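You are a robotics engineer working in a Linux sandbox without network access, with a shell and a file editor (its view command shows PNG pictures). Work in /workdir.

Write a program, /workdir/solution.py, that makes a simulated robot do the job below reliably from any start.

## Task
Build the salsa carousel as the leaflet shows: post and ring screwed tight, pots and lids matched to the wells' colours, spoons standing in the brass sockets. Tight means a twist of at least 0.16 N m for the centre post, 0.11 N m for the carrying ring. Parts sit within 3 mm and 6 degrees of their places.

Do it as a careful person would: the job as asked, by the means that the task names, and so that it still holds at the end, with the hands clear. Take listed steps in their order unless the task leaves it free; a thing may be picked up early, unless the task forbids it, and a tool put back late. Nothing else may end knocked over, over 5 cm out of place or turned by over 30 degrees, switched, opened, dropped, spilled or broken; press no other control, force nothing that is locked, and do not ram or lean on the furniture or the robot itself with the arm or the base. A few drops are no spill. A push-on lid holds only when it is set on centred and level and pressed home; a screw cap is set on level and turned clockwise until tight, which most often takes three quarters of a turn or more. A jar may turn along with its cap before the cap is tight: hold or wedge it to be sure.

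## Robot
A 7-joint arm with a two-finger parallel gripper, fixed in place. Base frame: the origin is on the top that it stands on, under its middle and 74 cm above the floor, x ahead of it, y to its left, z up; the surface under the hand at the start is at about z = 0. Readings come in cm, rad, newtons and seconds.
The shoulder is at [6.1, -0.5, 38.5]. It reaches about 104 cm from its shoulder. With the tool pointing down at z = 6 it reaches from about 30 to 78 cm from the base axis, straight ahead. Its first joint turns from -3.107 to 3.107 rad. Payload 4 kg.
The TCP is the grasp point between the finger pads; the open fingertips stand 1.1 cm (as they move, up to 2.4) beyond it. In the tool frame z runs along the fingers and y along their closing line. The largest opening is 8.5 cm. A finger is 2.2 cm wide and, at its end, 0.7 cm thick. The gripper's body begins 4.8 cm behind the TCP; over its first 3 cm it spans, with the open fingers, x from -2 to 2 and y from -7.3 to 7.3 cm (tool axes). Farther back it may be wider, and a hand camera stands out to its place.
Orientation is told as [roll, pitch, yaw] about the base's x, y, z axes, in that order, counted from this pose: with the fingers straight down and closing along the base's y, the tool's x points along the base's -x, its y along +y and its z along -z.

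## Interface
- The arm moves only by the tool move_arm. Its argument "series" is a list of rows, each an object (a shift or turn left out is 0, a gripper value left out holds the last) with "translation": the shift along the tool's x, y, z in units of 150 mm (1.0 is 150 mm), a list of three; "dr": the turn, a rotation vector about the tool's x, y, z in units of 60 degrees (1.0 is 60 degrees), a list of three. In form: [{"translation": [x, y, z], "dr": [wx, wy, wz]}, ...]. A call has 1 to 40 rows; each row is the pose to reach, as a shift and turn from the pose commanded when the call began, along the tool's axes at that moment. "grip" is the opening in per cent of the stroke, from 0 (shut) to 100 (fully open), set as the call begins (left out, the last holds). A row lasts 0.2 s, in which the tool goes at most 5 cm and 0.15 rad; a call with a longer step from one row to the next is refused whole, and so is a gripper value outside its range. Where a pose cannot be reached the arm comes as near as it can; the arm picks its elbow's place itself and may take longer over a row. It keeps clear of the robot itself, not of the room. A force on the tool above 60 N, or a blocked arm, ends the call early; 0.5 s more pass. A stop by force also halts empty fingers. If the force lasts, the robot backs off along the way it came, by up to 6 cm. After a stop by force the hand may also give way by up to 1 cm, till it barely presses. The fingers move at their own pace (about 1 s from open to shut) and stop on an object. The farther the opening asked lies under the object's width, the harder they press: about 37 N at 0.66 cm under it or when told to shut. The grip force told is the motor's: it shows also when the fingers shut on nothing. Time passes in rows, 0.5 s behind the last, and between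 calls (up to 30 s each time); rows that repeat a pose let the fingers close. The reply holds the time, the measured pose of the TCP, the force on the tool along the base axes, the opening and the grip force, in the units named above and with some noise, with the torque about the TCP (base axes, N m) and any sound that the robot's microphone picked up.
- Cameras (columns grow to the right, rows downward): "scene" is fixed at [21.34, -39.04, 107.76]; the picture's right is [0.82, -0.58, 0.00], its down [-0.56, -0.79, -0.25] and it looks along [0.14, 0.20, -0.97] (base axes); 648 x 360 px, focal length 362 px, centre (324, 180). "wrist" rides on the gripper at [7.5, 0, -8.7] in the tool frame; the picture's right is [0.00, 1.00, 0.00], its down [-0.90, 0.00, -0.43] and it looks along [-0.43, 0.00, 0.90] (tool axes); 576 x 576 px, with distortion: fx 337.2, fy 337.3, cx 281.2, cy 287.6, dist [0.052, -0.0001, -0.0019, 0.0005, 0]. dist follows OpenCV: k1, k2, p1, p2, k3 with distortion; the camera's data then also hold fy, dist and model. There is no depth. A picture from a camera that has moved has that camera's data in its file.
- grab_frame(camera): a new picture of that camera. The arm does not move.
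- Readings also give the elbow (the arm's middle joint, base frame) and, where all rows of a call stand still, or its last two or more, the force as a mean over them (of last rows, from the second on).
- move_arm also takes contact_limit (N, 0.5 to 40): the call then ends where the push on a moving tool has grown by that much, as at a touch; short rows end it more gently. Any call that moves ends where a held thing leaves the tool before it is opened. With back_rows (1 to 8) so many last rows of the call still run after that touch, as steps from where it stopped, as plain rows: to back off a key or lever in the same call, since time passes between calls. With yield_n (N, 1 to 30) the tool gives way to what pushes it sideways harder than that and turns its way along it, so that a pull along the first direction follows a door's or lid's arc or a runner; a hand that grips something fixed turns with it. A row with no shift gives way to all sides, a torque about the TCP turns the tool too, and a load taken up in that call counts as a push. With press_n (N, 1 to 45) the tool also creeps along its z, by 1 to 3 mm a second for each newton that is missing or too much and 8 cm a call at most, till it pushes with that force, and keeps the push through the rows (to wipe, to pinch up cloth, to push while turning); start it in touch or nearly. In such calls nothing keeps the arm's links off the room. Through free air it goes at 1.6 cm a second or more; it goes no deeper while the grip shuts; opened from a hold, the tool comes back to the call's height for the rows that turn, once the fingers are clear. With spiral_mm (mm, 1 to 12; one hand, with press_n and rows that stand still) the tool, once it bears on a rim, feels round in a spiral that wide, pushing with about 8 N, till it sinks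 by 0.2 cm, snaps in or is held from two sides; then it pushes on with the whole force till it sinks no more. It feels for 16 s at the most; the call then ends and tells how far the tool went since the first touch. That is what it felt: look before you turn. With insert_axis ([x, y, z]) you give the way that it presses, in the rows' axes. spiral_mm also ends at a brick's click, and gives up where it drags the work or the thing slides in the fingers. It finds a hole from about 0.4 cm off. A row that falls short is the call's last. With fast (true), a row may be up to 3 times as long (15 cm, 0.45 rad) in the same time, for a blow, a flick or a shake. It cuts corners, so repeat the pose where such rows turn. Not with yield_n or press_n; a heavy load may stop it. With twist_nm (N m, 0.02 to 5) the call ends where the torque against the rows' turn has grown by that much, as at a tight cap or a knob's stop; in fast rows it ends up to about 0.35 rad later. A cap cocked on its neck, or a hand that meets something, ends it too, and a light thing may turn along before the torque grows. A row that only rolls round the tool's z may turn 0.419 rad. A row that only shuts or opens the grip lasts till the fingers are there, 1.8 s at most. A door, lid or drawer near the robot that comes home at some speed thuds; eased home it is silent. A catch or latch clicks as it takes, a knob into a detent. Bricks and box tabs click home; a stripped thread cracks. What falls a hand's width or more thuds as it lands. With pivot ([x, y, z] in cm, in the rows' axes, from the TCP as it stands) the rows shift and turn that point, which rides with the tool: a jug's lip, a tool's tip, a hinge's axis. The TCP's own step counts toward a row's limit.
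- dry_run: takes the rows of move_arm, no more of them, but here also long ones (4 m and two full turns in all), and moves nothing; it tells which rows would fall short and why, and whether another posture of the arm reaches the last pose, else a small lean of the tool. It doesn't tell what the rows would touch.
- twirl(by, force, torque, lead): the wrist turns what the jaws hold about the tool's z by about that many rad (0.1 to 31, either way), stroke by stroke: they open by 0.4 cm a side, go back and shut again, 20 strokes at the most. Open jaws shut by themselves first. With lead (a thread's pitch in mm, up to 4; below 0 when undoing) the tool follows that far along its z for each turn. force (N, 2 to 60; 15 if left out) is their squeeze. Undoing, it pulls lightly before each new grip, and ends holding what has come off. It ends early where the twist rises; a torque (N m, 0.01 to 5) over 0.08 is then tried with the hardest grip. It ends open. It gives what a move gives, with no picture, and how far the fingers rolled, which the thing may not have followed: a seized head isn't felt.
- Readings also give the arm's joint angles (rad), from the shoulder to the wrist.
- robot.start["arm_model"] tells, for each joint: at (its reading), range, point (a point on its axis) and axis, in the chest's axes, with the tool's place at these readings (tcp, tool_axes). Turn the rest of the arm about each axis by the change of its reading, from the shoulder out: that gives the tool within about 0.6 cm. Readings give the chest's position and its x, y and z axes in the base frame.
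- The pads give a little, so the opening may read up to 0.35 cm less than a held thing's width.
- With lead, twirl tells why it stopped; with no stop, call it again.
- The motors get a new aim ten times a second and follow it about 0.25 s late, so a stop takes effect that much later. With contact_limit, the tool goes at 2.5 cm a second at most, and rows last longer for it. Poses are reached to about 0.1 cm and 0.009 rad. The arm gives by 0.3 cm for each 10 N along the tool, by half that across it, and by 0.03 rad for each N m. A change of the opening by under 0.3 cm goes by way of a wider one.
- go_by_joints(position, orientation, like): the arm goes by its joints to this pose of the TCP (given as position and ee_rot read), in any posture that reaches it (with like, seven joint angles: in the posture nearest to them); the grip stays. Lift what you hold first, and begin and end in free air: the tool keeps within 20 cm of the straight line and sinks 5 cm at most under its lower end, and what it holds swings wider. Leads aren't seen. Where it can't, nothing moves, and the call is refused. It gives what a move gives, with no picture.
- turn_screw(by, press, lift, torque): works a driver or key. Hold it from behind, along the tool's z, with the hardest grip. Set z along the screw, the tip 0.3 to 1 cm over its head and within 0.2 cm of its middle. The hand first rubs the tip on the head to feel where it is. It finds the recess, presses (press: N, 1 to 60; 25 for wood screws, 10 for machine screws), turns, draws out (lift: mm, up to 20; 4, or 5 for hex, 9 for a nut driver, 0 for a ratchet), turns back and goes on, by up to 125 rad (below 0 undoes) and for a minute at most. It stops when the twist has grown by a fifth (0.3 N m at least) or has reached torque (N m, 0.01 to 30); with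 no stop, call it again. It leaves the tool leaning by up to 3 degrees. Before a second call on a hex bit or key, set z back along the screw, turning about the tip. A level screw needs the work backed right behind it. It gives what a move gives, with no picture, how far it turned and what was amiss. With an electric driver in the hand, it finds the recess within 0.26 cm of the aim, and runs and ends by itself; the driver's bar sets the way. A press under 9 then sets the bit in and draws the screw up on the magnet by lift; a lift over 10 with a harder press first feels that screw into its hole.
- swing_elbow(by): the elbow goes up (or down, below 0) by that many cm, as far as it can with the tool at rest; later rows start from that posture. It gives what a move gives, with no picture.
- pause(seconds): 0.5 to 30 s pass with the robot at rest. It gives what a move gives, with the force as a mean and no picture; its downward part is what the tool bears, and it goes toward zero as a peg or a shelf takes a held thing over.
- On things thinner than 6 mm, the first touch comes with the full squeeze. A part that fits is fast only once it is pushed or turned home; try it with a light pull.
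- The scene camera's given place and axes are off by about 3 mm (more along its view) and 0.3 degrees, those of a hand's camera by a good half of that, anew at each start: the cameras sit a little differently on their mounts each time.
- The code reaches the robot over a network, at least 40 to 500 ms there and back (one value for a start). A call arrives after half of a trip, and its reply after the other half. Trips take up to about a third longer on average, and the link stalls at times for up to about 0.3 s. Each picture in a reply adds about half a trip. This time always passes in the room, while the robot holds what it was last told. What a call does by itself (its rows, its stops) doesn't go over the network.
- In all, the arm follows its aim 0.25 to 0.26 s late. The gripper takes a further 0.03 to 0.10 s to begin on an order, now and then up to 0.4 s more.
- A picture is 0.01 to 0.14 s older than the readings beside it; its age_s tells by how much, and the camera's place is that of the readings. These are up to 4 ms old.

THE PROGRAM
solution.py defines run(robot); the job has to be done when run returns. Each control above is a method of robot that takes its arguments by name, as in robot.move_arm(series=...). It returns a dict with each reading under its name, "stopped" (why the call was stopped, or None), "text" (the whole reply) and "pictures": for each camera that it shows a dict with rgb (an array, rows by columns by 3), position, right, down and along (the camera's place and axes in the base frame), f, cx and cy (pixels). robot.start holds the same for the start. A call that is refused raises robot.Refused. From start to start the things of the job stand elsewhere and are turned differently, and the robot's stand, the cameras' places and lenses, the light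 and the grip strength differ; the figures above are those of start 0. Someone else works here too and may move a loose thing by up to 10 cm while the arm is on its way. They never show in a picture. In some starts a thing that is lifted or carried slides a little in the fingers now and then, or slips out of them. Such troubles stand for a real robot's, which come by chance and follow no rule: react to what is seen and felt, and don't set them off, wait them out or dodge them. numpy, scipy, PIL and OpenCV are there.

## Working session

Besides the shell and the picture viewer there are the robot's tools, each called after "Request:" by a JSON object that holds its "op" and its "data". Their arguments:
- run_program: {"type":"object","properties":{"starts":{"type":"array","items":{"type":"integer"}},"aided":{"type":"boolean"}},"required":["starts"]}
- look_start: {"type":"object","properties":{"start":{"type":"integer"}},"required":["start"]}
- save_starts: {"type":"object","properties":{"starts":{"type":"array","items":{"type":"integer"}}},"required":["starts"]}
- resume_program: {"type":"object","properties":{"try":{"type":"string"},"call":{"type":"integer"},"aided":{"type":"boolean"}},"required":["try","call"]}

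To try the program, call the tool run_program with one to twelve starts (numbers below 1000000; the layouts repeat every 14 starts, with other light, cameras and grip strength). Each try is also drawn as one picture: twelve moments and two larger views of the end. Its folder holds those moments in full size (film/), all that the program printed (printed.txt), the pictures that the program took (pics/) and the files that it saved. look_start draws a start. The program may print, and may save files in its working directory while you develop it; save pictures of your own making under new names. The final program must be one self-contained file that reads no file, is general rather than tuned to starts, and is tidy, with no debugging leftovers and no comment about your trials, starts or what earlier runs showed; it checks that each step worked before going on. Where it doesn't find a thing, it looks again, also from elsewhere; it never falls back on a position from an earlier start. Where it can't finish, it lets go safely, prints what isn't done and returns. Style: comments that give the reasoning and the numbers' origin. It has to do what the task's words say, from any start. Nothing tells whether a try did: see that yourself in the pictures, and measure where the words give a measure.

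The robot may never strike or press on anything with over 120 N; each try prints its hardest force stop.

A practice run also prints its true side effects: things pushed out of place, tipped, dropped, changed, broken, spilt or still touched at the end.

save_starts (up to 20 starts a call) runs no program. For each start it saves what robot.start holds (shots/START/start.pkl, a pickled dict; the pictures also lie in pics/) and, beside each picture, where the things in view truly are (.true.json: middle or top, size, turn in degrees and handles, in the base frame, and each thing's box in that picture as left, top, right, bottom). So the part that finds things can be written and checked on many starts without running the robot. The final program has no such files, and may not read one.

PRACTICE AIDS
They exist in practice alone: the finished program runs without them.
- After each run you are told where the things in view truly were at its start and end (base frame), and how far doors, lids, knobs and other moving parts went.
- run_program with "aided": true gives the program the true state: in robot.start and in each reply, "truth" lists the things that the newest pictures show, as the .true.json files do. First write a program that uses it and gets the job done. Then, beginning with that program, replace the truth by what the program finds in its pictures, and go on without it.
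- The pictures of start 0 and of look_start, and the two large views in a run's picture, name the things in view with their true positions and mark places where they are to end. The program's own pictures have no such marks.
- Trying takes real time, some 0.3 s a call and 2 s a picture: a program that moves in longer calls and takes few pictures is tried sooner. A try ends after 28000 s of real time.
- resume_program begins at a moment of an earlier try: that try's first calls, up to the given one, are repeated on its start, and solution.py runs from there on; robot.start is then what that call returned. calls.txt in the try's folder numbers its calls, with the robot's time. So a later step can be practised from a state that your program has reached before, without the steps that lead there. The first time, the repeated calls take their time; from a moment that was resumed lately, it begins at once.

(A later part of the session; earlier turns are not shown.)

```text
truly, at the start (base frame, cm): carousel foot middle [29.4, 23.8, 3.9], turned 3.0 degrees; bearing ring middle [19.0, 38.6, 0.5], turned 103.0 degrees; turntable middle [2.3, 32.0, 1.9], turned 5.0 degrees; salsa pot middle [54.2, 14.5, 2.6], turned 107.0 degrees; pot lid middle [64.0, 37.9, 1.7], turned 103.0 degrees; salsa spoon middle [40.9, 36.9, 6.0], turned 6.0 degrees; salsa pot middle [64.0, 17.9, 2.6], turned 103.0 degrees; pot lid middle [45.9, 27.0, 1.7], turned 99.0 degrees; salsa spoon middle [46.9, 37.6, 6.0], turned 6.0 degrees; salsa pot middle [41.9, 8.8, 2.6], turned 110.0 degrees; pot lid middle [58.9, 27.8, 1.7], turned 104.0 degrees; salsa spoon middle [52.8, 38.3, 6.0], turned 6.0 degrees; centre post middle [27.8, 41.8, 4.8], turned 92.0 degrees; carrying ring middle [33.2, 37.6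, 2.7], turned -2.0 degrees
truly, at the end (base frame, cm): carousel foot middle [29.4, 23.8, 3.9], turned 3.0 degrees; bearing ring middle [19.0, 38.6, 0.5], turned 103.0 degrees; turntable middle [2.3, 32.0, 1.9], turned 5.0 degrees; salsa pot middle [54.2, 14.5, 2.6], turned 107.0 degrees; pot lid middle [64.0, 37.9, 1.7], turned 103.0 degrees; salsa spoon middle [40.9, 36.9, 6.0], turned 6.0 degrees; salsa pot middle [64.0, 17.9, 2.6], turned 103.0 degrees; pot lid middle [45.9, 27.0, 1.7], turned 99.0 degrees; salsa spoon middle [46.9, 37.6, 6.0], turned 6.0 degrees; salsa pot middle [41.9, 8.8, 2.6], turned 110.0 degrees; pot lid middle [58.9, 27.8, 1.7], turned 104.0 degrees; salsa spoon middle [52.8, 38.3, 6.0], turned 6.0 degrees; centre post middle [27.8, 41.8, 4.8], turned 92.0 degrees; carrying ring middle [33.2, 37.6, 2.7], turned -2.0 degrees; spoon block middle [46.9, 37.6, 1.5], turned 6.0 degrees; salsa carousel leaflet middle [29.4, 55.8, 13.3], turned 1.0 degrees
1 line [54.02 -5.8  36.  ] -> [53.93, -5.78, 36.21] [0.0, -0.002, 0.0] F [0.0, 0.3, -0.4] T [-0.01, -0.04, 0.0] w 8.53 0.1 stop  t 1.3 
2 travel [47.57 -6.02 34.  ] 3.00 -> [48.12, -6.01, 34.16] [0.0, 0.319, 2.726] F [0.4, -0.1, 0.3] T [0.0, 0.0, -0.03] w 8.53 0.1 stop  t 6.0 q [0.164, 0.154, 0.264, 1.976, 0.093, 0.716, -0.386]
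3 travel [47.57 -6.02 34.  ] 3.00 -> [47.68, -6.18, 33.95] [-0.001, 0.351, 2.995] F [-0.2, -0.3, -0.4] T [-0.01, -0.02, -0.03] w 8.53 0.1 stop  t 7.1 q [-0.08, 0.122, 0.08, 2.03, -0.024, 0.641, 0.03]
5 travel [43.71 18.5  34.  ] 3.60 -> [43.76, 18.66, 34.07] [-0.002, 0.351, -2.689] F [0.6, -0.4, -0.2] T [-0.01, 0.0, 0.03] w 8.53 0.1 stop  t 9.6 q [0.276, 0.129, -0.201, 2.019, 0.051, 0.646, -0.052]
7 travel [26.67 36.56 34.  ] 4.20 -> [26.47, 36.59, 34.07] [0.005, 0.349, -2.086] F [0.7, -0.2, -0.1] T [0.0, -0.04, -0.03] w 8.53 0.0 stop  t 11.9 q [0.644, 0.147, -0.471, 2.014, 0.143, 0.653, -0.143]
9 travel [ 2.42 41.85 34.  ] 4.80 -> [2.21, 41.77, 34.06] [0.0, 0.347, -1.487] F [-0.4, 0.5, 0.0] T [0.01, 0.03, -0.03] w 8.53 0.0 stop  t 14.2 q [1.025, 0.178, -0.726, 2.009, 0.23, 0.661, -0.225]
11 travel [29.4 23.8 26. ] 1.69 -> [27.41, 27.07, 26.74] [0.004, 0.038, 2.103] F [0.3, -0.5, 0.1] T [0.02, 0.0, 0.0] w 8.53 0.1 stop  t 19.1 q [0.913, 0.286, -0.017, 2.025, 0.051, 0.852, -2.002]
12 travel [29.4 23.8 26. ] 1.69 -> [29.43, 23.97, 26.12] [0.004, 0.0, 1.695] F [-0.1, -0.4, 0.9] T [-0.02, 0.01, 0.02] w 8.53 0.0 stop  t 20.5 q [0.857, 0.267, 0.08, 2.08, -0.031, 0.799, -2.204]
14 travel [29.4 23.8 17. ] 3.94 -> [29.38, 23.65, 16.92] [0.0, -0.004, -2.347] F [0.9, 0.5, -0.4] T [0.02, -0.06, -0.03] w 8.53 0.0 stop  t 24.8 q [0.48, 0.517, -0.41, 2.189, 0.412, 0.513, -0.41]
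16 travel [29.4 23.8 22. ] 6.18 -> [29.52, 23.86, 21.92] [0.002, 0.0, -0.105] F [-0.8, -0.5, 0.6] T [0.03, -0.03, 0.01] w 8.53 0.0 stop  t 29.1 q [-0.005, 0.661, -1.155, 2.117, 0.801, 0.899, 1.41]

start 9: the program ran to its end; ended at 29 s after 17 calls; force stops 0; side effects: none; picture: runs/013_start9/film.png
truly, at the start (base frame, cm): carousel foot middle [29.5, 24.7, 3.9], turned -6.0 degrees; bearing ring middle [21.5, 38.8, 0.5], turned 99.0 degrees; turntable middle [4.9, 33.0, 1.9], turned 5.0 degrees; salsa pot middle [53.1, 21.4, 2.6], turned 82.0 degrees; pot lid middle [66.9, 27.9, 1.7], turned 62.0 degrees; salsa spoon middle [50.8, 39.0, 6.0], turned 6.0 degrees; salsa pot middle [62.8, 11.6, 2.6], turned 123.0 degrees; pot lid middle [44.8, 22.3, 1.7], turned 99.0 degrees; salsa spoon middle [56.8, 39.6, 6.0], turned 6.0 degrees; salsa pot middle [34.2, 8.5, 2.6], turned 79.0 degrees; pot lid middle [49.1, 31.0, 1.7], turned 84.0 degrees; salsa spoon middle [62.7, 40.3, 6.0], turned 6.0 degrees; centre post middle [33.5, 42.9, 4.8], turned 99.0 degrees; carrying ring middle [42.1, 39.1, 2.7], turned -35.0 degrees
truly, at the end (base frame, cm): carousel foot middle [29.5, 24.7, 3.9], turned -6.0 degrees; bearing ring middle [21.5, 38.8, 0.5], turned 99.0 degrees; turntable middle [4.9, 33.0, 1.9], turned 5.0 degrees; salsa pot middle [53.1, 21.4, 2.6], turned 82.0 degrees; pot lid middle [66.9, 27.9, 1.7], turned 62.0 degrees; salsa spoon middle [50.8, 39.0, 6.0], turned 6.0 degrees; salsa pot middle [62.8, 11.6, 2.6], turned 123.0 degrees; pot lid middle [44.8, 22.3, 1.7], turned 99.0 degrees; salsa spoon middle [56.8, 39.6, 6.0], turned 6.0 degrees; salsa pot middle [34.2, 8.5, 2.6], turned 79.0 degrees; pot lid middle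 [49.1, 31.0, 1.7], turned 84.0 degrees; salsa spoon middle [62.7, 40.3, 6.0], turned 6.0 degrees; centre post middle [33.5, 42.9, 4.8], turned 99.0 degrees; carrying ring middle [42.1, 39.1, 2.7], turned -35.0 degrees; salsa carousel leaflet middle [32.5, 56.1, 13.3], turned -1.0 degrees; spoon block middle [56.8, 39.6, 1.5], turned 6.0 degrees
1 line [54.21 -3.35 36.  ] -> [54.24, -3.33, 35.99] [0.0, -0.002, 0.002] F [-0.5, 0.5, -0.3] T [-0.02, -0.01, -0.01] w 8.52 0.2 stop  t 1.0 
2 travel [ 46.7  -10.37  34.  ] 2.89 -> [47.04, -10.24, 34.19] [0.001, 0.328, 2.752] F [-0.2, -0.3, -0.5] T [0.03, 0.03, -0.02] w 8.52 0.1 stop  t 5.6 q [0.592, 0.175, 0.925, 2.014, -0.173, 0.698, 0.03]
3 travel [ 46.7  -10.37  34.  ] 2.89 -> [46.6, -10.44, 34.04] [0.002, 0.354, 2.89] F [-0.4, -0.1, -0.1] T [-0.02, -0.04, 0.01] w 8.52 0.1 stop  t 6.6 q [0.522, 0.138, 0.878, 2.056, -0.218, 0.653, 0.232]
5 travel [45.45 14.42 34.  ] 3.49 -> [45.5, 14.44, 33.91] [0.002, 0.349, -2.789] F [-0.6, -0.7, 0.0] T [-0.04, -0.01, -0.04] w 8.52 0.0 stop  t 8.9 q [0.906, 0.129, 0.628, 2.044, -0.155, 0.651, 0.166]
7 travel [30.42 34.17 34.  ] 4.09 -> [30.34, 34.08, 33.93] [0.0, 0.354, -2.187] F [-0.2, 0.8, 0.4] T [-0.03, 0.0, -0.01] w 8.52 0.1 stop  t 11.3 q [1.218, 0.113, 0.304, 2.046, -0.075, 0.635, 0.086]
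9 travel [ 6.85 41.99 34.  ] 4.69 -> [6.92, 42.02, 34.26] [0.004, 0.351, -1.592] F [-1.2, -0.5, -0.4] T [-0.03, -0.04, 0.01] w 8.52 0.1 stop  t 13.7 q [1.599, 0.115, 0.058, 2.025, -0.01, 0.651, 0.012]
11 travel [29.5 24.7 26. ] 1.71 -> [28.32, 26.8, 26.49] [0.0, 0.03, 1.977] F [0.0, 1.0, 0.0] T [0.0, 0.0, -0.03] w 8.52 0.1 stop  t 19.2 q [1.124, 0.295, 0.284, 2.03, -0.073, 0.841, -1.965]
12 travel [29.5 24.7 26. ] 1.71 -> [29.47, 24.73, 25.96] [0.0, 0.0, 1.714] F [1.1, 0.8, 0.0] T [0.01, 0.04, -0.01] w 8.52 0.2 stop  t 20.2 q [1.086, 0.284, 0.344, 2.075, -0.131, 0.803, -2.091]
14 travel [29.5 24.7 17. ] 3.95 -> [29.42, 24.79, 16.94] [0.0, -0.005, -2.333] F [0.1, -0.2, -0.4] T [0.0, -0.03, -0.01] w 8.52 0.0 stop  t 24.2 q [0.634, 0.501, -0.234, 2.166, 0.23, 0.503, -0.234]
16 travel [29.5 24.7 22. ] 6.19 -> [29.53, 24.72, 22.07] [0.003, 0.0, -0.087] F [0.3, 0.3, -0.1] T [-0.02, 0.0, 0.0] w 8.52 0.1 stop  t 28.4 q [0.112, 0.559, -0.963, 2.1, 0.646, 0.808, 1.58]

start 10: the program ran to its end; ended at 29 s after 17 calls; force stops 0; side effects: none; picture: runs/013_start10/film.png
truly, at the start (base frame, cm): carousel foot middle [32.0, 27.4, 3.9], turned -3.0 degrees; bearing ring middle [20.3, 41.6, 0.5], turned 90.0 degrees; turntable middle [2.6, 31.2, 1.9], turned -18.0 degrees; salsa pot middle [46.7, 8.5, 2.6], turned 100.0 degrees; pot lid middle [68.0, 33.4, 1.7], turned 123.0 degrees; salsa spoon middle [47.5, 40.2, 6.0], turned 9.0 degrees; salsa pot middle [58.5, 18.1, 2.6], turned 82.0 degrees; pot lid middle [45.3, 31.8, 1.7], turned 84.0 degrees; salsa spoon middle [53.5, 41.2, 6.0], turned 9.0 degrees; salsa pot middle [49.6, 20.8, 2.6], turned 74.0 degrees; pot lid middle [54.5, 32.2, 1.7], turned 91.0 degrees; salsa spoon middle [59.4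, 42.2, 6.0], turned 9.0 degrees; centre post middle [18.4, 34.0, 4.8], turned 77.0 degrees; carrying ring middle [39.3, 39.9, 2.7], turned -5.0 degrees
truly, at the end (base frame, cm): carousel foot middle [32.0, 27.4, 3.9], turned -3.0 degrees; bearing ring middle [20.3, 41.6, 0.5], turned 90.0 degrees; turntable middle [2.6, 31.2, 1.9], turned -18.0 degrees; salsa pot middle [46.7, 8.5, 2.6], turned 100.0 degrees; pot lid middle [68.0, 33.4, 1.7], turned 123.0 degrees; salsa spoon middle [47.5, 40.2, 6.0], turned 9.0 degrees; salsa pot middle [58.5, 18.1, 2.6], turned 82.0 degrees; pot lid middle [45.3, 31.8, 1.7], turned 84.0 degrees; salsa spoon middle [53.5, 41.2, 6.0], turned 9.0 degrees; salsa pot middle [49.6, 20.8, 2.6], turned 74.0 degrees; pot lid middle [54.5, 32.2, 1.7], turned 91.0 degrees; salsa spoon middle [59.4, 42.2, 6.0], turned 9.0 degrees; centre post middle [18.4, 34.0, 4.8], turned 77.0 degrees; carrying ring middle [39.3, 39.9, 2.7], turned -5.0 degrees; salsa carousel leaflet middle [31.0, 55.7, 13.3], turned 1.0 degrees; spoon block middle [53.5, 41.2, 1.5], turned 9.0 degrees
1 line [52.74 -3.32 36.  ] -> [52.68, -3.47, 36.01] [0.0, -0.002, 0.0] F [0.5, 0.9, -0.4] T [-0.05, 0.01, -0.01] w 8.51 0.1 stop  t 1.2 
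2 travel [47.17 -8.3  34.  ] 2.94 -> [47.72, -7.85, 34.23] [0.003, 0.314, 2.679] F [0.6, 0.2, -0.2] T [-0.04, -0.04, -0.03] w 8.51 0.0 stop  t 5.8 q [0.26, 0.157, 0.424, 1.974, 0.052, 0.726, -0.346]
3 travel [47.17 -8.3  34.  ] 2.94 -> [47.25, -8.31, 34.06] [-0.002, 0.352, 2.939] F [0.0, -0.1, 0.6] T [-0.02, 0.0, 0.0] w 8.51 0.0 stop  t 6.8 q [0.04, 0.115, 0.269, 2.037, -0.066, 0.642, 0.066]
5 travel [44.67 16.39 34.  ] 3.54 -> [44.78, 16.39, 34.03] [-0.004, 0.349, -2.74] F [-0.2, 0.4, -0.4] T [0.02, -0.01, 0.02] w 8.51 0.0 stop  t 9.7 q [0.37, 0.124, -0.024, 2.023, -0.007, 0.648, 0.014]
7 travel [28.66 35.36 34.  ] 4.14 -> [28.69, 35.43, 33.97] [0.007, 0.349, -2.136] F [-0.1, 0.4, 0.4] T [-0.01, -0.02, 0.0] w 8.51 0.0 stop  t 11.9 q [0.728, 0.138, -0.309, 2.018, 0.093, 0.644, -0.086]
9 travel [ 4.73 41.98 34.  ] 4.74 -> [4.8, 41.87, 33.97] [0.0, 0.351, -1.545] F [0.3, -0.6, -0.2] T [0.02, 0.06, 0.02] w 8.51 0.1 stop  t 14.1 q [1.077, 0.157, -0.585, 2.018, 0.169, 0.648, -0.161]
11 travel [32.  27.4 26. ] 1.71 -> [30.22, 29.56, 26.68] [0.0, 0.029, 1.99] F [0.2, 0.5, -0.3] T [-0.05, -0.01, 0.03] w 8.51 0.0 stop  t 19.6 q [0.986, 0.354, 0.11, 1.922, -0.014, 0.881, -2.026]
12 travel [32.  27.4 26. ] 1.71 -> [31.96, 27.38, 25.95] [-0.002, 0.0, 1.71] F [0.1, 0.8, 0.3] T [-0.02, -0.02, -0.01] w 8.51 0.1 stop  t 20.7 q [0.944, 0.347, 0.175, 1.963, -0.079, 0.834, -2.159]
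14 travel [32.  27.4 17. ] 3.95 -> [31.95, 27.46, 16.95] [0.002, 0.002, -2.327] F [0.3, -0.8, 0.0] T [0.04, 0.01, 0.0] w 8.51 0.0 stop  t 24.9 q [0.545, 0.569, -0.368, 2.051, 0.363, 0.581, -0.351]
16 travel [32.  27.4 22. ] 6.19 -> [31.98, 27.44, 21.95] [0.005, 0.0, -0.091] F [0.3, 0.7, -1.0] T [0.02, 0.05, 0.02] w 8.51 0.0 stop  t 28.8 q [0.105, 0.686, -1.054, 1.99, 0.759, 0.923, 1.492]

start 13: the program ran to its end; ended at 35 s after 17 calls; force stops 0; side effects: none; picture: runs/013_start13/film.png
truly, at the start (base frame, cm): carousel foot middle [27.9, 27.9, 3.9], turned -5.0 degrees; bearing ring middle [21.1, 41.9, 0.5], turned 93.0 degrees; turntable middle [3.2, 29.3, 1.9], turned -6.0 degrees; salsa pot middle [46.6, 11.3, 2.6], turned 102.0 degrees; pot lid middle [68.1, 30.6, 1.7], turned 109.0 degrees; salsa spoon middle [48.7, 36.2, 6.0], turned 13.0 degrees; salsa pot middle [62.7, 20.6, 2.6], turned 125.0 degrees; pot lid middle [41.7, 26.0, 1.7], turned 91.0 degrees; salsa spoon middle [54.5, 37.6, 6.0], turned 13.0 degrees; salsa pot middle [37.7, 9.5, 2.6], turned 70.0 degrees; pot lid middle [52.5, 21.9, 1.7], turned 123.0 degrees; salsa spoon middle [60.4, 38.9, 6.0], turned 13.0 degrees; centre post middle [28.4, 42.0, 4.8], turned 89.0 degrees; carrying ring middle [33.9, 42.8, 2.7], turned -11.0 degrees; salsa carousel leaflet middle [24.5, 56.6, 13.3], turned 0.0 degrees; spoon block middle [54.5, 37.6, 1.5], turned 13.0 degrees
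truly, at the end (base frame, cm): carousel foot middle [27.9, 27.9, 3.9], turned -5.0 degrees; bearing ring middle [21.1, 41.9, 0.5], turned 93.0 degrees; turntable middle [3.2, 29.3, 1.9], turned -6.0 degrees; salsa pot middle [46.6, 11.3, 2.6], turned 102.0 degrees; pot lid middle [68.1, 30.6, 1.7], turned 109.0 degrees; salsa spoon middle [48.7, 36.2, 6.0], turned 13.0 degrees; salsa pot middle [62.7, 20.6, 2.6], turned 125.0 degrees; pot lid middle [41.7, 26.0, 1.7], turned 91.0 degrees; salsa spoon middle [54.5, 37.6, 6.0], turned 13.0 degrees; salsa pot middle [37.7, 9.5, 2.6], turned 70.0 degrees; pot lid middle [52.5, 21.9, 1.7], turned 123.0 degrees; salsa spoon middle [60.4, 38.9, 6.0], turned 13.0 degrees; centre post middle [28.4, 42.0, 4.8], turned 89.0 degrees; carrying ring middle [33.9, 42.8, 2.7], turned -11.0 degrees; salsa carousel leaflet middle [24.5, 56.6, 13.3], turned 0.0 degrees; spoon block middle [54.5, 37.6, 1.5], turned 13.0 degrees
1 line [28.69 35.49 36.  ] -> [28.68, 35.42, 36.11] [0.002, 0.0, 0.0] F [0.4, -0.2, 0.6] T [-0.03, -0.04, 0.04] w 8.49 0.1 stop  t 1.3 
2 travel [47.99  0.69 34.  ] 3.16 -> [47.54, 6.07, 34.28] [-0.002, 0.302, -2.715] F [0.0, -1.2, 0.5] T [-0.02, -0.03, 0.03] w 8.49 0.1 stop  t 6.2 q [0.489, 0.154, 0.489, 1.976, -0.279, 0.77, 0.586]
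3 travel [47.99  0.69 34.  ] 3.16 -> [48.01, 0.73, 34.03] [0.002, 0.354, -3.129] F [0.8, 0.0, -0.1] T [-0.01, -0.02, 0.02] w 8.49 0.1 stop  t 7.7 q [0.539, 0.12, 0.586, 2.047, -0.134, 0.642, 0.136]
5 travel [40.27 24.28 34.  ] 3.76 -> [40.18, 24.29, 33.91] [0.002, 0.347, -2.525] F [0.5, -0.1, 0.2] T [0.01, 0.01, 0.04] w 8.49 0.1 stop  t 10.7 q [0.927, 0.119, 0.346, 2.039, -0.079, 0.644, 0.08]
7 travel [20.58 39.39 34.  ] 4.36 -> [20.69, 39.44, 33.98] [0.0, 0.353, -1.925] F [-0.3, 0.8, 0.0] T [0.02, 0.0, 0.03] w 8.49 0.0 stop  t 13.7 q [1.236, 0.12, 0.028, 2.03, -0.009, 0.641, 0.016]
9 travel [-4.21 40.74 34.  ] 4.96 -> [-4.15, 40.6, 33.88] [-0.002, 0.349, -1.326] F [0.1, 0.2, -0.8] T [-0.01, 0.02, 0.0] w 8.49 0.1 stop  t 17.9 q [1.456, 0.14, -0.398, 2.023, 0.101, 0.641, -0.096]
11 travel [27.9 27.9 26. ] 1.81 -> [24.81, 31.15, 27.03] [-0.002, 0.045, 2.218] F [0.2, -0.1, 0.1] T [-0.02, 0.02, 0.02] w 8.49 0.2 stop  t 24.0 q [1.253, 0.316, 0.248, 1.972, -0.044, 0.878, -1.913]
12 travel [27.9 27.9 26. ] 1.81 -> [27.91, 27.85, 25.94] [-0.002, -0.002, 1.805] F [0.1, -0.5, 1.1] T [0.03, -0.02, -0.01] w 8.49 0.1 stop  t 25.4 q [1.171, 0.309, 0.34, 2.037, -0.141, 0.815, -2.086]
14 travel [27.9 27.9 17. ] 4.05 -> [27.83, 27.99, 17.04] [0.004, -0.004, -2.234] F [0.9, -0.6, -0.3] T [0.02, 0.0, 0.0] w 8.49 0.0 stop  t 30.2 q [0.726, 0.518, -0.243, 2.121, 0.243, 0.532, -0.243]
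16 travel [27.9 27.9 22. ] 6.29 -> [27.89, 27.95, 21.96] [0.003, 0.0, 0.009] F [-0.2, -0.2, -0.1] T [0.0, 0.02, 0.0] w 8.49 0.1 stop  t 34.8 q [0.223, 0.59, -0.962, 2.059, 0.663, 0.833, 1.574]

start 17: the program ran to its end; ended at 33 s after 17 calls; force stops 0; side effects: none; picture: runs/013_start17/film.png
truly, at the start (base frame, cm): carousel foot middle [29.0, 24.2, 3.9], turned 4.0 degrees; bearing ring middle [19.2, 38.4, 0.5], turned 101.0 degrees; turntable middle [4.2, 31.5, 1.9], turned -6.0 degrees; salsa pot middle [54.2, 16.3, 2.6], turned 125.0 degrees; pot lid middle [63.9, 23.4, 1.7], turned 65.0 degrees; salsa spoon middle [47.1, 38.9, 6.0], turned -4.0 degrees; salsa pot middle [64.5, 13.6, 2.6], turned 109.0 degrees; pot lid middle [46.1, 29.5, 1.7], turned 81.0 degrees; salsa spoon middle [53.1, 38.5, 6.0], turned -4.0 degrees; salsa pot middle [42.3, 18.4, 2.6], turned 95.0 degrees; pot lid middle [54.5, 29.5, 1.7], turned 90.0 degrees; salsa spoon middle [59.0, 38.1, 6.0], turned -4.0 degrees; centre post middle [30.1, 39.4, 4.8], turned 77.0 degrees; carrying ring middle [39.4, 39.1, 2.7], turned 25.0 degrees; spoon block middle [53.1, 38.5, 1.5], turned -4.0 degrees
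truly, at the end (base frame, cm): carousel foot middle [29.0, 24.2, 3.9], turned 4.0 degrees; bearing ring middle [19.2, 38.4, 0.5], turned 101.0 degrees; turntable middle [4.2, 31.5, 1.9], turned -6.0 degrees; salsa pot middle [54.2, 16.3, 2.6], turned 125.0 degrees; pot lid middle [63.9, 23.4, 1.7], turned 65.0 degrees; salsa pot middle [64.5, 13.6, 2.6], turned 109.0 degrees; pot lid middle [46.1, 29.5, 1.7], turned 81.0 degrees; salsa spoon middle [53.1, 38.5, 6.0], turned -4.0 degrees; salsa pot middle [42.3, 18.4, 2.6], turned 95.0 degrees; pot lid middle [54.5, 29.5, 1.7], turned 90.0 degrees; salsa spoon middle [59.0, 38.1, 6.0], turned -4.0 degrees; centre post middle [30.1, 39.4, 4.8], turned 77.0 degrees; carrying ring middle [39.4, 39.1, 2.7], turned 25.0 degrees; salsa carousel leaflet middle [32.6, 55.0, 13.3], turned 0.0 degrees; spoon block middle [53.1, 38.5, 1.5], turned -4.0 degrees
1 line [53.53  9.39 36.  ] -> [53.58, 9.32, 35.92] [0.0, 0.0, 0.0] F [0.5, 0.3, -0.4] T [0.0, 0.0, 0.01] w 8.53 0.1 stop  t 1.1 
2 travel [46.22 12.11 34.  ] 3.43 -> [46.57, 12.07, 34.15] [-0.003, 0.332, -2.718] F [0.7, -0.5, 0.0] T [0.02, 0.01, 0.05] w 8.53 0.0 stop  t 5.9 q [-0.091, 0.157, -0.377, 1.984, 0.007, 0.682, 0.147]
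3 travel [46.22 12.11 34.  ] 3.43 -> [46.26, 12.02, 34.02] [-0.003, 0.353, -2.849] F [-0.7, 0.0, -0.5] T [-0.04, 0.01, 0.01] w 8.53 0.1 stop  t 6.9 q [0.045, 0.131, -0.264, 2.021, 0.056, 0.642, -0.045]
5 travel [32.35 32.7  34.  ] 4.03 -> [32.21, 32.67, 34.04] [0.004, 0.349, -2.25] F [0.3, 0.6, -0.1] T [0.02, -0.03, 0.02] w 8.53 0.0 stop  t 9.6 q [0.429, 0.15, -0.524, 2.016, 0.154, 0.651, -0.15]
7 travel [ 9.28 41.87 34.  ] 4.63 -> [9.39, 41.82, 33.93] [0.005, 0.349, -1.644] F [0.2, 0.8, -0.1] T [-0.01, -0.02, -0.03] w 8.53 0.0 stop  t 12.1 q [0.826, 0.187, -0.761, 2.011, 0.251, 0.66, -0.232]
9 travel [-14.93  36.41  34.  ] 5.23 -> [-14.93, 36.41, 34.14] [0.004, 0.348, -1.045] F [0.2, -0.5, -0.1] T [-0.06, 0.02, 0.03] w 8.53 0.1 stop  t 15.9 q [1.061, 0.401, -1.344, 1.997, 0.679, 0.801, -0.646]
11 travel [29.  24.2 26. ] 1.71 -> [21.77, 31.5, 27.8] [0.002, 0.077, 2.522] F [-0.3, 0.0, 1.2] T [0.05, 0.01, 0.04] w 8.53 0.0 stop  t 21.1 q [0.803, 0.321, -0.463, 1.977, 0.271, 0.918, -2.037]
12 travel [29.  24.2 26. ] 1.71 -> [28.94, 24.28, 26.14] [0.002, 0.002, 1.711] F [-1.0, 1.6, -0.3] T [-0.05, 0.02, -0.02] w 8.53 0.1 stop  t 23.1 q [0.581, 0.283, -0.283, 2.072, 0.108, 0.803, -2.358]
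14 travel [29.  24.2 17. ] 3.95 -> [28.85, 24.16, 16.9] [-0.002, -0.005, -2.33] F [0.3, -0.4, 0.3] T [0.0, 0.0, -0.02] w 8.53 0.1 stop  t 27.8 q [0.288, 0.6, -0.717, 2.18, 0.702, 0.611, -0.707]
16 travel [29.  24.2 22. ] 6.19 -> [28.94, 24.19, 21.95] [0.002, 0.0, -0.084] F [-0.1, 0.2, 0.9] T [0.01, 0.02, 0.01] w 8.53 0.1 stop  t 32.6 q [-0.061, 0.853, -1.401, 2.119, 0.984, 1.1, 1.204]

start 21: the program ran to its end; ended at 29 s after 17 calls; force stops 0; side effects: none; picture: runs/013_start21/film.png
truly, at the start (base frame, cm): carousel foot middle [28.5, 25.0, 3.9], turned -5.0 degrees; bearing ring middle [21.7, 39.8, 0.5], turned 94.0 degrees; turntable middle [2.9, 31.4, 1.9], turned 20.0 degrees; salsa pot middle [52.6, 13.3, 2.6], turned 86.0 degrees; pot lid middle [67.1, 34.3, 1.7], turned 100.0 degrees; salsa spoon middle [45.7, 40.4, 6.0], turned 2.0 degrees; salsa pot middle [63.3, 17.9, 2.6], turned 121.0 degrees; pot lid middle [45.5, 29.6, 1.7], turned 85.0 degrees; salsa spoon middle [51.7, 40.6, 6.0], turned 2.0 degrees; salsa pot middle [44.4, 14.6, 2.6], turned 105.0 degrees; pot lid middle [57.8, 32.2, 1.7], turned 89.0 degrees; salsa spoon middle [57.7, 40.9, 6.0], turned 2.0 degrees; centre post middle [29.4, 41.4, 4.8], turned 98.0 degrees; carrying ring middle [38.9, 39.7, 2.7], turned -2.0 degrees
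truly, at the end (base frame, cm): carousel foot middle [28.5, 25.0, 3.9], turned -5.0 degrees; bearing ring middle [21.7, 39.8, 0.5], turned 94.0 degrees; turntable middle [2.9, 31.4, 1.9], turned 20.0 degrees; salsa pot middle [52.6, 13.3, 2.6], turned 86.0 degrees; pot lid middle [67.1, 34.3, 1.7], turned 100.0 degrees; salsa spoon middle [45.7, 40.4, 6.0], turned 2.0 degrees; salsa pot middle [63.3, 17.9, 2.6], turned 121.0 degrees; pot lid middle [45.5, 29.6, 1.7], turned 85.0 degrees; salsa spoon middle [51.7, 40.6, 6.0], turned 2.0 degrees; salsa pot middle [44.4, 14.6, 2.6], turned 105.0 degrees; pot lid middle [57.8, 32.2, 1.7], turned 89.0 degrees; salsa spoon middle [57.7, 40.9, 6.0], turned 2.0 degrees; centre post middle [29.4, 41.4, 4.8], turned 98.0 degrees; carrying ring middle [38.9, 39.7, 2.7], turned -2.0 degrees; salsa carousel leaflet middle [37.2, 55.3, 13.3], turned 0.0 degrees; spoon block middle [51.7, 40.6, 1.5], turned 2.0 degrees
1 line [ 53.   -11.97  36.  ] -> [52.99, -12.04, 36.08] [0.0, -0.002, 0.0] F [-0.4, 0.8, 0.4] T [0.04, -0.02, -0.01] w 8.55 0.1 stop  t 1.0 
2 travel [48.    0.16 34.  ] 3.15 -> [48.84, -1.23, 34.16] [0.002, 0.304, 2.739] F [0.8, 0.0, -0.1] T [0.0, 0.01, 0.02] w 8.55 0.1 stop  t 5.6 q [0.325, 0.176, 0.302, 1.941, 0.112, 0.759, -0.508]
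3 travel [48.    0.16 34.  ] 3.15 -> [48.02, 0.1, 34.04] [0.0, 0.352, -3.14] F [0.2, -0.5, 0.8] T [-0.03, -0.01, 0.01] w 8.55 0.1 stop  t 6.8 q [0.192, 0.115, 0.215, 2.037, -0.049, 0.641, 0.052]
5 travel [40.57 23.85 34.  ] 3.75 -> [40.64, 24.02, 33.96] [0.002, 0.353, -2.54] F [0.1, -0.1, -0.4] T [0.03, -0.03, 0.03] w 8.55 0.1 stop  t 9.2 q [0.531, 0.126, -0.082, 2.025, 0.024, 0.639, -0.024]
7 travel [21.07 39.2  34.  ] 4.35 -> [21.21, 39.26, 33.93] [0.004, 0.351, -1.941] F [-0.4, -0.4, -0.8] T [-0.01, -0.02, 0.01] w 8.55 0.0 stop  t 11.6 q [0.874, 0.143, -0.367, 2.018, 0.106, 0.644, -0.103]
9 travel [-3.7  40.86 34.  ] 4.95 -> [-3.73, 40.71, 34.03] [-0.002, 0.353, -1.34] F [0.0, 0.0, 0.0] T [0.01, -0.01, -0.02] w 8.55 0.0 stop  t 13.8 q [1.234, 0.162, -0.642, 2.016, 0.188, 0.649, -0.182]
11 travel [28.5 25.  26. ] 1.74 -> [24.87, 29.41, 27.35] [-0.002, 0.054, 2.272] F [-0.2, -0.2, -0.9] T [-0.01, -0.03, 0.02] w 8.55 0.0 stop  t 18.6 q [1.073, 0.281, 0.038, 2.005, 0.052, 0.873, -1.939]
12 travel [28.5 25.  26. ] 1.74 -> [28.53, 24.96, 25.95] [0.005, 0.0, 1.735] F [0.5, 0.2, -1.3] T [0.01, -0.01, -0.01] w 8.55 0.0 stop  t 20.0 q [0.965, 0.272, 0.168, 2.082, -0.066, 0.798, -2.166]
14 travel [28.5 25.  17. ] 3.98 -> [28.47, 25.04, 17.1] [0.002, -0.004, -2.304] F [0.2, -0.9, -0.6] T [-0.01, -0.02, 0.0] w 8.55 0.1 stop  t 24.3 q [0.572, 0.506, -0.351, 2.176, 0.347, 0.515, -0.353]
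16 travel [28.5 25.  22. ] 6.22 -> [28.5, 25.07, 21.94] [0.004, 0.0, -0.061] F [0.4, -0.3, -0.5] T [0.0, 0.01, -0.01] w 8.55 0.1 stop  t 28.5 q [0.07, 0.625, -1.093, 2.112, 0.749, 0.862, 1.464]
```

```bash
cd /workdir; ls; ls dev; cat dev/lib1.py; cat dev/geo.py; cat dev/mont.py; cat dev/pp.sh; ls runs 2>/dev/null | head -40
```

```text
dev
pics
runs
shots
solution.py
start0
exp1.py
exp2.py
geo.py
leaf.png
leaf0.png
lib0.py
lib1.py
m1.png
m2.png
mont.py
montage.py
pp.sh
scene_m0.png
scene_m12.png
scene_m6.png
t1.py
t2.py
wrist_m0.png
wrist_m12.png
wrist_m6.png
z.png
import numpy as np, cv2, pickle, json
from scipy.spatial.transform import Rotation as Rot
R0=np.diag([-1.,1.,-1.])
def rpy2R(r): return Rot.from_euler('xyz',r).as_matrix()@R0
def Rz(a): return Rot.from_euler('z',a).as_matrix()
def down(yaw,pitch=0.): return Rz(yaw)@Rot.from_euler('y',pitch).as_matrix()@R0
def yaw_of(R): return np.arctan2(-R[0,1],R[1,1])
def bearing(p): return np.arctan2(p[1],p[0]-6)
CAMP=np.array([7.5,0,-8.7])
def tip(w): return 2.4-(5.7-np.sqrt(5.7**2-max(w/2-0.63,0)**2))
class Arm:
    def __init__(s,robot):
        s.r=robot; s.take(robot.start); s.sync(); s.log=[]; s.n=0; s.truth=robot.start.get('truth')
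    def take(s,o):
        s.o=o; s.p=np.array(o['position'],float); s.R=rpy2R(o['ee_rot']); s.n=getattr(s,'n',0)+1
        if o.get('truth'): s.truth=o['truth']
        return o
    def sync(s): s.cp=s.p.copy(); s.cR=s.R.copy(); s.k=1
    def show(s,tag,full=False):
        o=s.o
        print(s.n,tag,'->',o['position'],o['ee_rot'],'F',o['ft_force'],'T',o['wrist_torque'],'w',o['gripper_width'],o['grasp_force'],'stop',(o['stopped'] or '')[:90],'t',o['clock'], ('q %s'%o['joint angles']) if full else '')
        std=('stopped in','mean force','clock','position','ee_rot','ft_force','wrist_torque','gripper_width','grasp_force','joint a','elbow','joints allow','chest')
        for l in o['text'].split('\n'):
            if not l.startswith(std): print('      |',l)
    def run(s,poses,tag='',full=False,**kw):
        rows=[{'translation':(s.cR.T@(p-s.cp)/15).tolist(),'dr':(Rot.from_matrix(s.cR.T@R).as_rotvec()/(np.pi/3)).tolist()} for p,R in poses]
        s.take(s.r.move_arm(series=rows,**kw)); s.show(tag+str(kw or ''),full)
        p0=s.cp; s.cp,s.cR=poses[-1]; st=s.o['stopped'] or ''
        if "row's line" in st:
            d=s.cp-p0; s.cp=p0+d*((s.p-p0)@d)/(d@d)
        elif st or np.linalg.norm(s.p-s.cp)>0.8: s.sync()
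        elif 'press_n' in kw:
            ax=s.cR[:,2]; s.cp=s.cp+ax*((s.p-s.cp)@ax)
        elif not getattr(s,'bound',False):
            s.k+=1; g=max(1/s.k,0.25); s.cp=s.cp+g*(s.p-s.cp); s.cR=s.cR@Rot.from_rotvec(g*Rot.from_matrix(s.cR.T@s.R).as_rotvec()).as_matrix()
        return s.o
    def line(s,p,R=None,step=3,rstep=0.14,hold=0,**kw):
        R=s.cR if R is None else R; p=np.array(p,float)
        w=Rot.from_matrix(s.cR.T@R).as_rotvec()
        n=max(1,int(np.ceil(max(np.linalg.norm(p-s.p)/step,np.linalg.norm(w)/rstep))))
        P=[(s.cp+(p-s.cp)*k/n,s.cR@Rot.from_rotvec(w*k/n).as_matrix()) for k in range(1,n+1)]
        return s.run(P+[P[-1]]*hold,'line %s'%np.round(p,2),**kw)
    def fine(s,p,R,tol=0.07,n=2):
        for _ in range(n):
            if np.linalg.norm(s.p-p)<tol and np.linalg.norm(Rot.from_matrix(s.R.T@R).as_rotvec())<0.006: break
            s.line(p,R)
    def travel(s,p,yaw,pitch=0.,step=4.,**kw):
        p=np.array(p,float)
        for _ in range(4):
            b0,b1=bearing(s.p),bearing(p); r0,r1=np.hypot(s.p[0]-6,s.p[1]),np.hypot(p[0]-6,p[1])
            y0=yaw_of(s.R); psi0=(y0-b0)%(2*np.pi); guess=s.o['joint angles'][6]+np.pi
            psi0+=2*np.pi*np.round((guess-psi0)/(2*np.pi))
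            psi1=(yaw-b1)%(2*np.pi); p0=np.arcsin(np.clip(-(Rz(-y0)@s.R)[0,2],-1,1))
            L=np.sqrt((r1-r0)**2+(max(r0,r1)*(b1-b0))**2+(p[2]-s.p[2])**2)
            n=max(1,int(np.ceil(max(L/step,np.hypot(b1+psi1-b0-psi0,pitch-p0)/0.14))))
            P=[]
            for k in range(1,n+1):
                t=k/n; b=b0+(b1-b0)*t; r=r0+(r1-r0)*t
                P.append((np.array([6+r*np.cos(b),r*np.sin(b),s.p[2]+(p[2]-s.p[2])*t]),down(b+psi0+(psi1-psi0)*t,p0+(pitch-p0)*t)))
            s.run(P[:20],'travel %s %.2f'%(np.round(p,2),yaw),True,**kw)
            if n<=20: break
    def grip(s,w,n=1,**kw):
        s.take(s.r.move_arm(series=[{'translation':[0,0,0]}]*n,grip=float(np.clip(w/8.5*100,0,100)),**kw)); s.show('grip %.2f'%w); return s.o
    def call(s,name,**kw):
        s.take(getattr(s.r,name)(**kw)); s.show(name+str(kw),True)
        if name!='pause': s.sync()
        return s.o
    def snap(s,name,cam='wrist'):
        o=s.r.grab_frame(camera=cam); p=o['pictures'][cam]; s.n+=1; s.truth=o.get('truth') or s.truth
        s.log.append((name,p,dict({k:v for k,v in s.o.items() if k!='pictures'},truth=s.truth)))
        cv2.imwrite(f'v_{name}.png',p['rgb'][:,:,::-1]); return p
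    def save(s): pickle.dump(s.log,open('views.pkl','wb'))
    def T(s,name): return [t for t in s.truth if t['name']==name]
    def tell(s,*names):
        for t in s.truth:
            if t['name'] in names: print('   TRUE',t['name'],t['centre'],t['yaw'],t['tilt'],t['foot_top_z'])
import numpy as np, cv2, pickle
from scipy.spatial.transform import Rotation as Rot
class Cam:
    def __init__(s,p,corr=None):
        s.p=np.array(p['position'],float); R=np.array([p['right'],p['down'],p['along']],float).T
        u,_,vt=np.linalg.svd(R); s.R=u@vt
        if corr is not None:
            s.p=s.p+s.R@corr[:3]; s.R=s.R@Rot.from_rotvec(corr[3:]).as_matrix()
        s.f=np.array([p['f'],p.get('fy',p['f'])]); s.c=np.array([p['cx'],p['cy']]); s.d=np.array(p.get('dist',np.zeros(5)),float); s.rgb=p['rgb']
    def proj(s,P):
        Q=(np.asarray(P,float)-s.p)@s.R; x=Q[...,0]/Q[...,2]; y=Q[...,1]/Q[...,2]; r2=x*x+y*y
        k1,k2,p1,p2,k3=s.d; g=1+r2*(k1+r2*(k2+r2*k3))
        return np.stack([x*g+2*p1*x*y+p2*(r2+2*x*x),y*g+p1*(r2+2*y*y)+2*p2*x*y],-1)*s.f+s.c
    def ray(s,uv):
        K=np.array([[s.f[0],0,s.c[0]],[0,s.f[1],s.c[1]],[0,0,1]])
        n=cv2.undistortPoints(np.array(uv,float).reshape(-1,1,2),K,s.d).reshape(-1,2)
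        d=np.c_[n,np.ones(len(n))]@s.R.T
        return d/np.linalg.norm(d,axis=1,keepdims=True)
    def onz(s,uv,z):
        d=s.ray(uv); return s.p+d*((z-s.p[2])/d[:,2])[:,None]
def tri(cams,uvs):
    A=np.zeros((3,3));b=np.zeros(3)
    for c,uv in zip(cams,uvs):
        d=c.ray(uv)[0]; M=np.eye(3)-np.outer(d,d); A+=M; b+=M@c.p
    return np.linalg.solve(A,b)
def views(run): return {n:p for n,p,o in pickle.load(open(f'/workdir/runs/{run}/views.pkl','rb'))}
def side(c,xy,w,z0,z1,res=40):
    """remap to the vertical plane through xy facing the camera"""
    d=np.array(xy)-c.p[:2]; d/=np.linalg.norm(d); e=np.array([d[1],-d[0]])
    u=np.arange(-w,w,1/res); z=np.arange(z1,z0,-1/res); U,Z=np.meshgrid(u,z)
    P=np.stack([xy[0]+U*e[0],xy[1]+U*e[1],Z],-1); uv=c.proj(P).astype(np.float32)
    im=cv2.remap(c.rgb[:,:,::-1],uv[...,0],uv[...,1],cv2.INTER_CUBIC).copy()
    for k in range(int(np.ceil(z0)),int(z1)+1):
        y=int((z1-k)*res); cv2.line(im,(0,y),(12,y),(255,0,0),1); cv2.putText(im,str(k),(12,y+4),0,0.4,(255,0,0),1)
        for j in range(-int(w),int(w)+1): cv2.circle(im,(int((j+w)*res),y),1,(255,0,0),-1)
    return im
def top(c,xy,w,z,res=40):
    u=np.arange(-w,w,1/res); X,Y=np.meshgrid(u,-u)
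    P=np.stack([xy[0]+X,xy[1]+Y,np.full_like(X,z)],-1); uv=c.proj(P).astype(np.float32)
    im=cv2.remap(c.rgb[:,:,::-1],uv[...,0],uv[...,1],cv2.INTER_CUBIC).copy()
    for k in range(-int(w),int(w)+1):
        for j in range(-int(w),int(w)+1): cv2.circle(im,(int((j+w)*res),int((k+w)*res)),1,(255,0,0),-1)
    return im
def tile(ims,cols):
    H=max(i.shape[0] for i in ims);W=max(i.shape[1] for i in ims)
    ims=[cv2.copyMakeBorder(i,0,H-i.shape[0],0,W-i.shape[1],0) for i in ims]
    while len(ims)%cols: ims.append(np.zeros_like(ims[0]))
    return np.vstack([np.hstack(ims[j:j+cols]) for j in range(0,len(ims),cols)])
import sys,cv2,numpy as np
# usage: mont.py out cols scale rot files...
out,cols,sc,rot=sys.argv[1],int(sys.argv[2]),float(sys.argv[3]),int(sys.argv[4])
ims=[]
for f in sys.argv[5:]:
    a=cv2.imread(f)
    if rot: a=cv2.rotate(a,cv2.ROTATE_180)
    a=cv2.resize(a,None,fx=sc,fy=sc,interpolation=cv2.INTER_CUBIC if sc>1 else cv2.INTER_AREA)
    cv2.putText(a,f.split('/')[-1][:-4],(5,15),0,0.5,(0,255,255),1)
    ims.append(a)
H=max(i.shape[0] for i in ims);W=max(i.shape[1] for i in ims)
ims=[cv2.copyMakeBorder(i,0,H-i.shape[0],0,W-i.shape[1],0) for i in ims]
while len(ims)%cols: ims.append(np.zeros_like(ims[0]))
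cv2.imwrite(out,np.vstack([np.hstack(ims[j:j+cols]) for j in range(0,len(ims),cols)]))
#!/bin/bash
grep -E "${2:-.}" /workdir/runs/$1/printed.txt | sed 's/ q \[.*//; s/stopped in row/@/; s/: the force on the tool.*got//; s/: the torque grew.*//;s/: the force on.*//' | cut -c1-${3:-175}
002_start0
003_start0
004_start0
005_start0
006_start0
007_start0
008_start0
009_start0
010_start0
011_start0
012_start0
013_start0
013_start1
013_start10
013_start13
013_start17
013_start2
013_start21
013_start4
013_start5
013_start6
013_start8
013_start9
```

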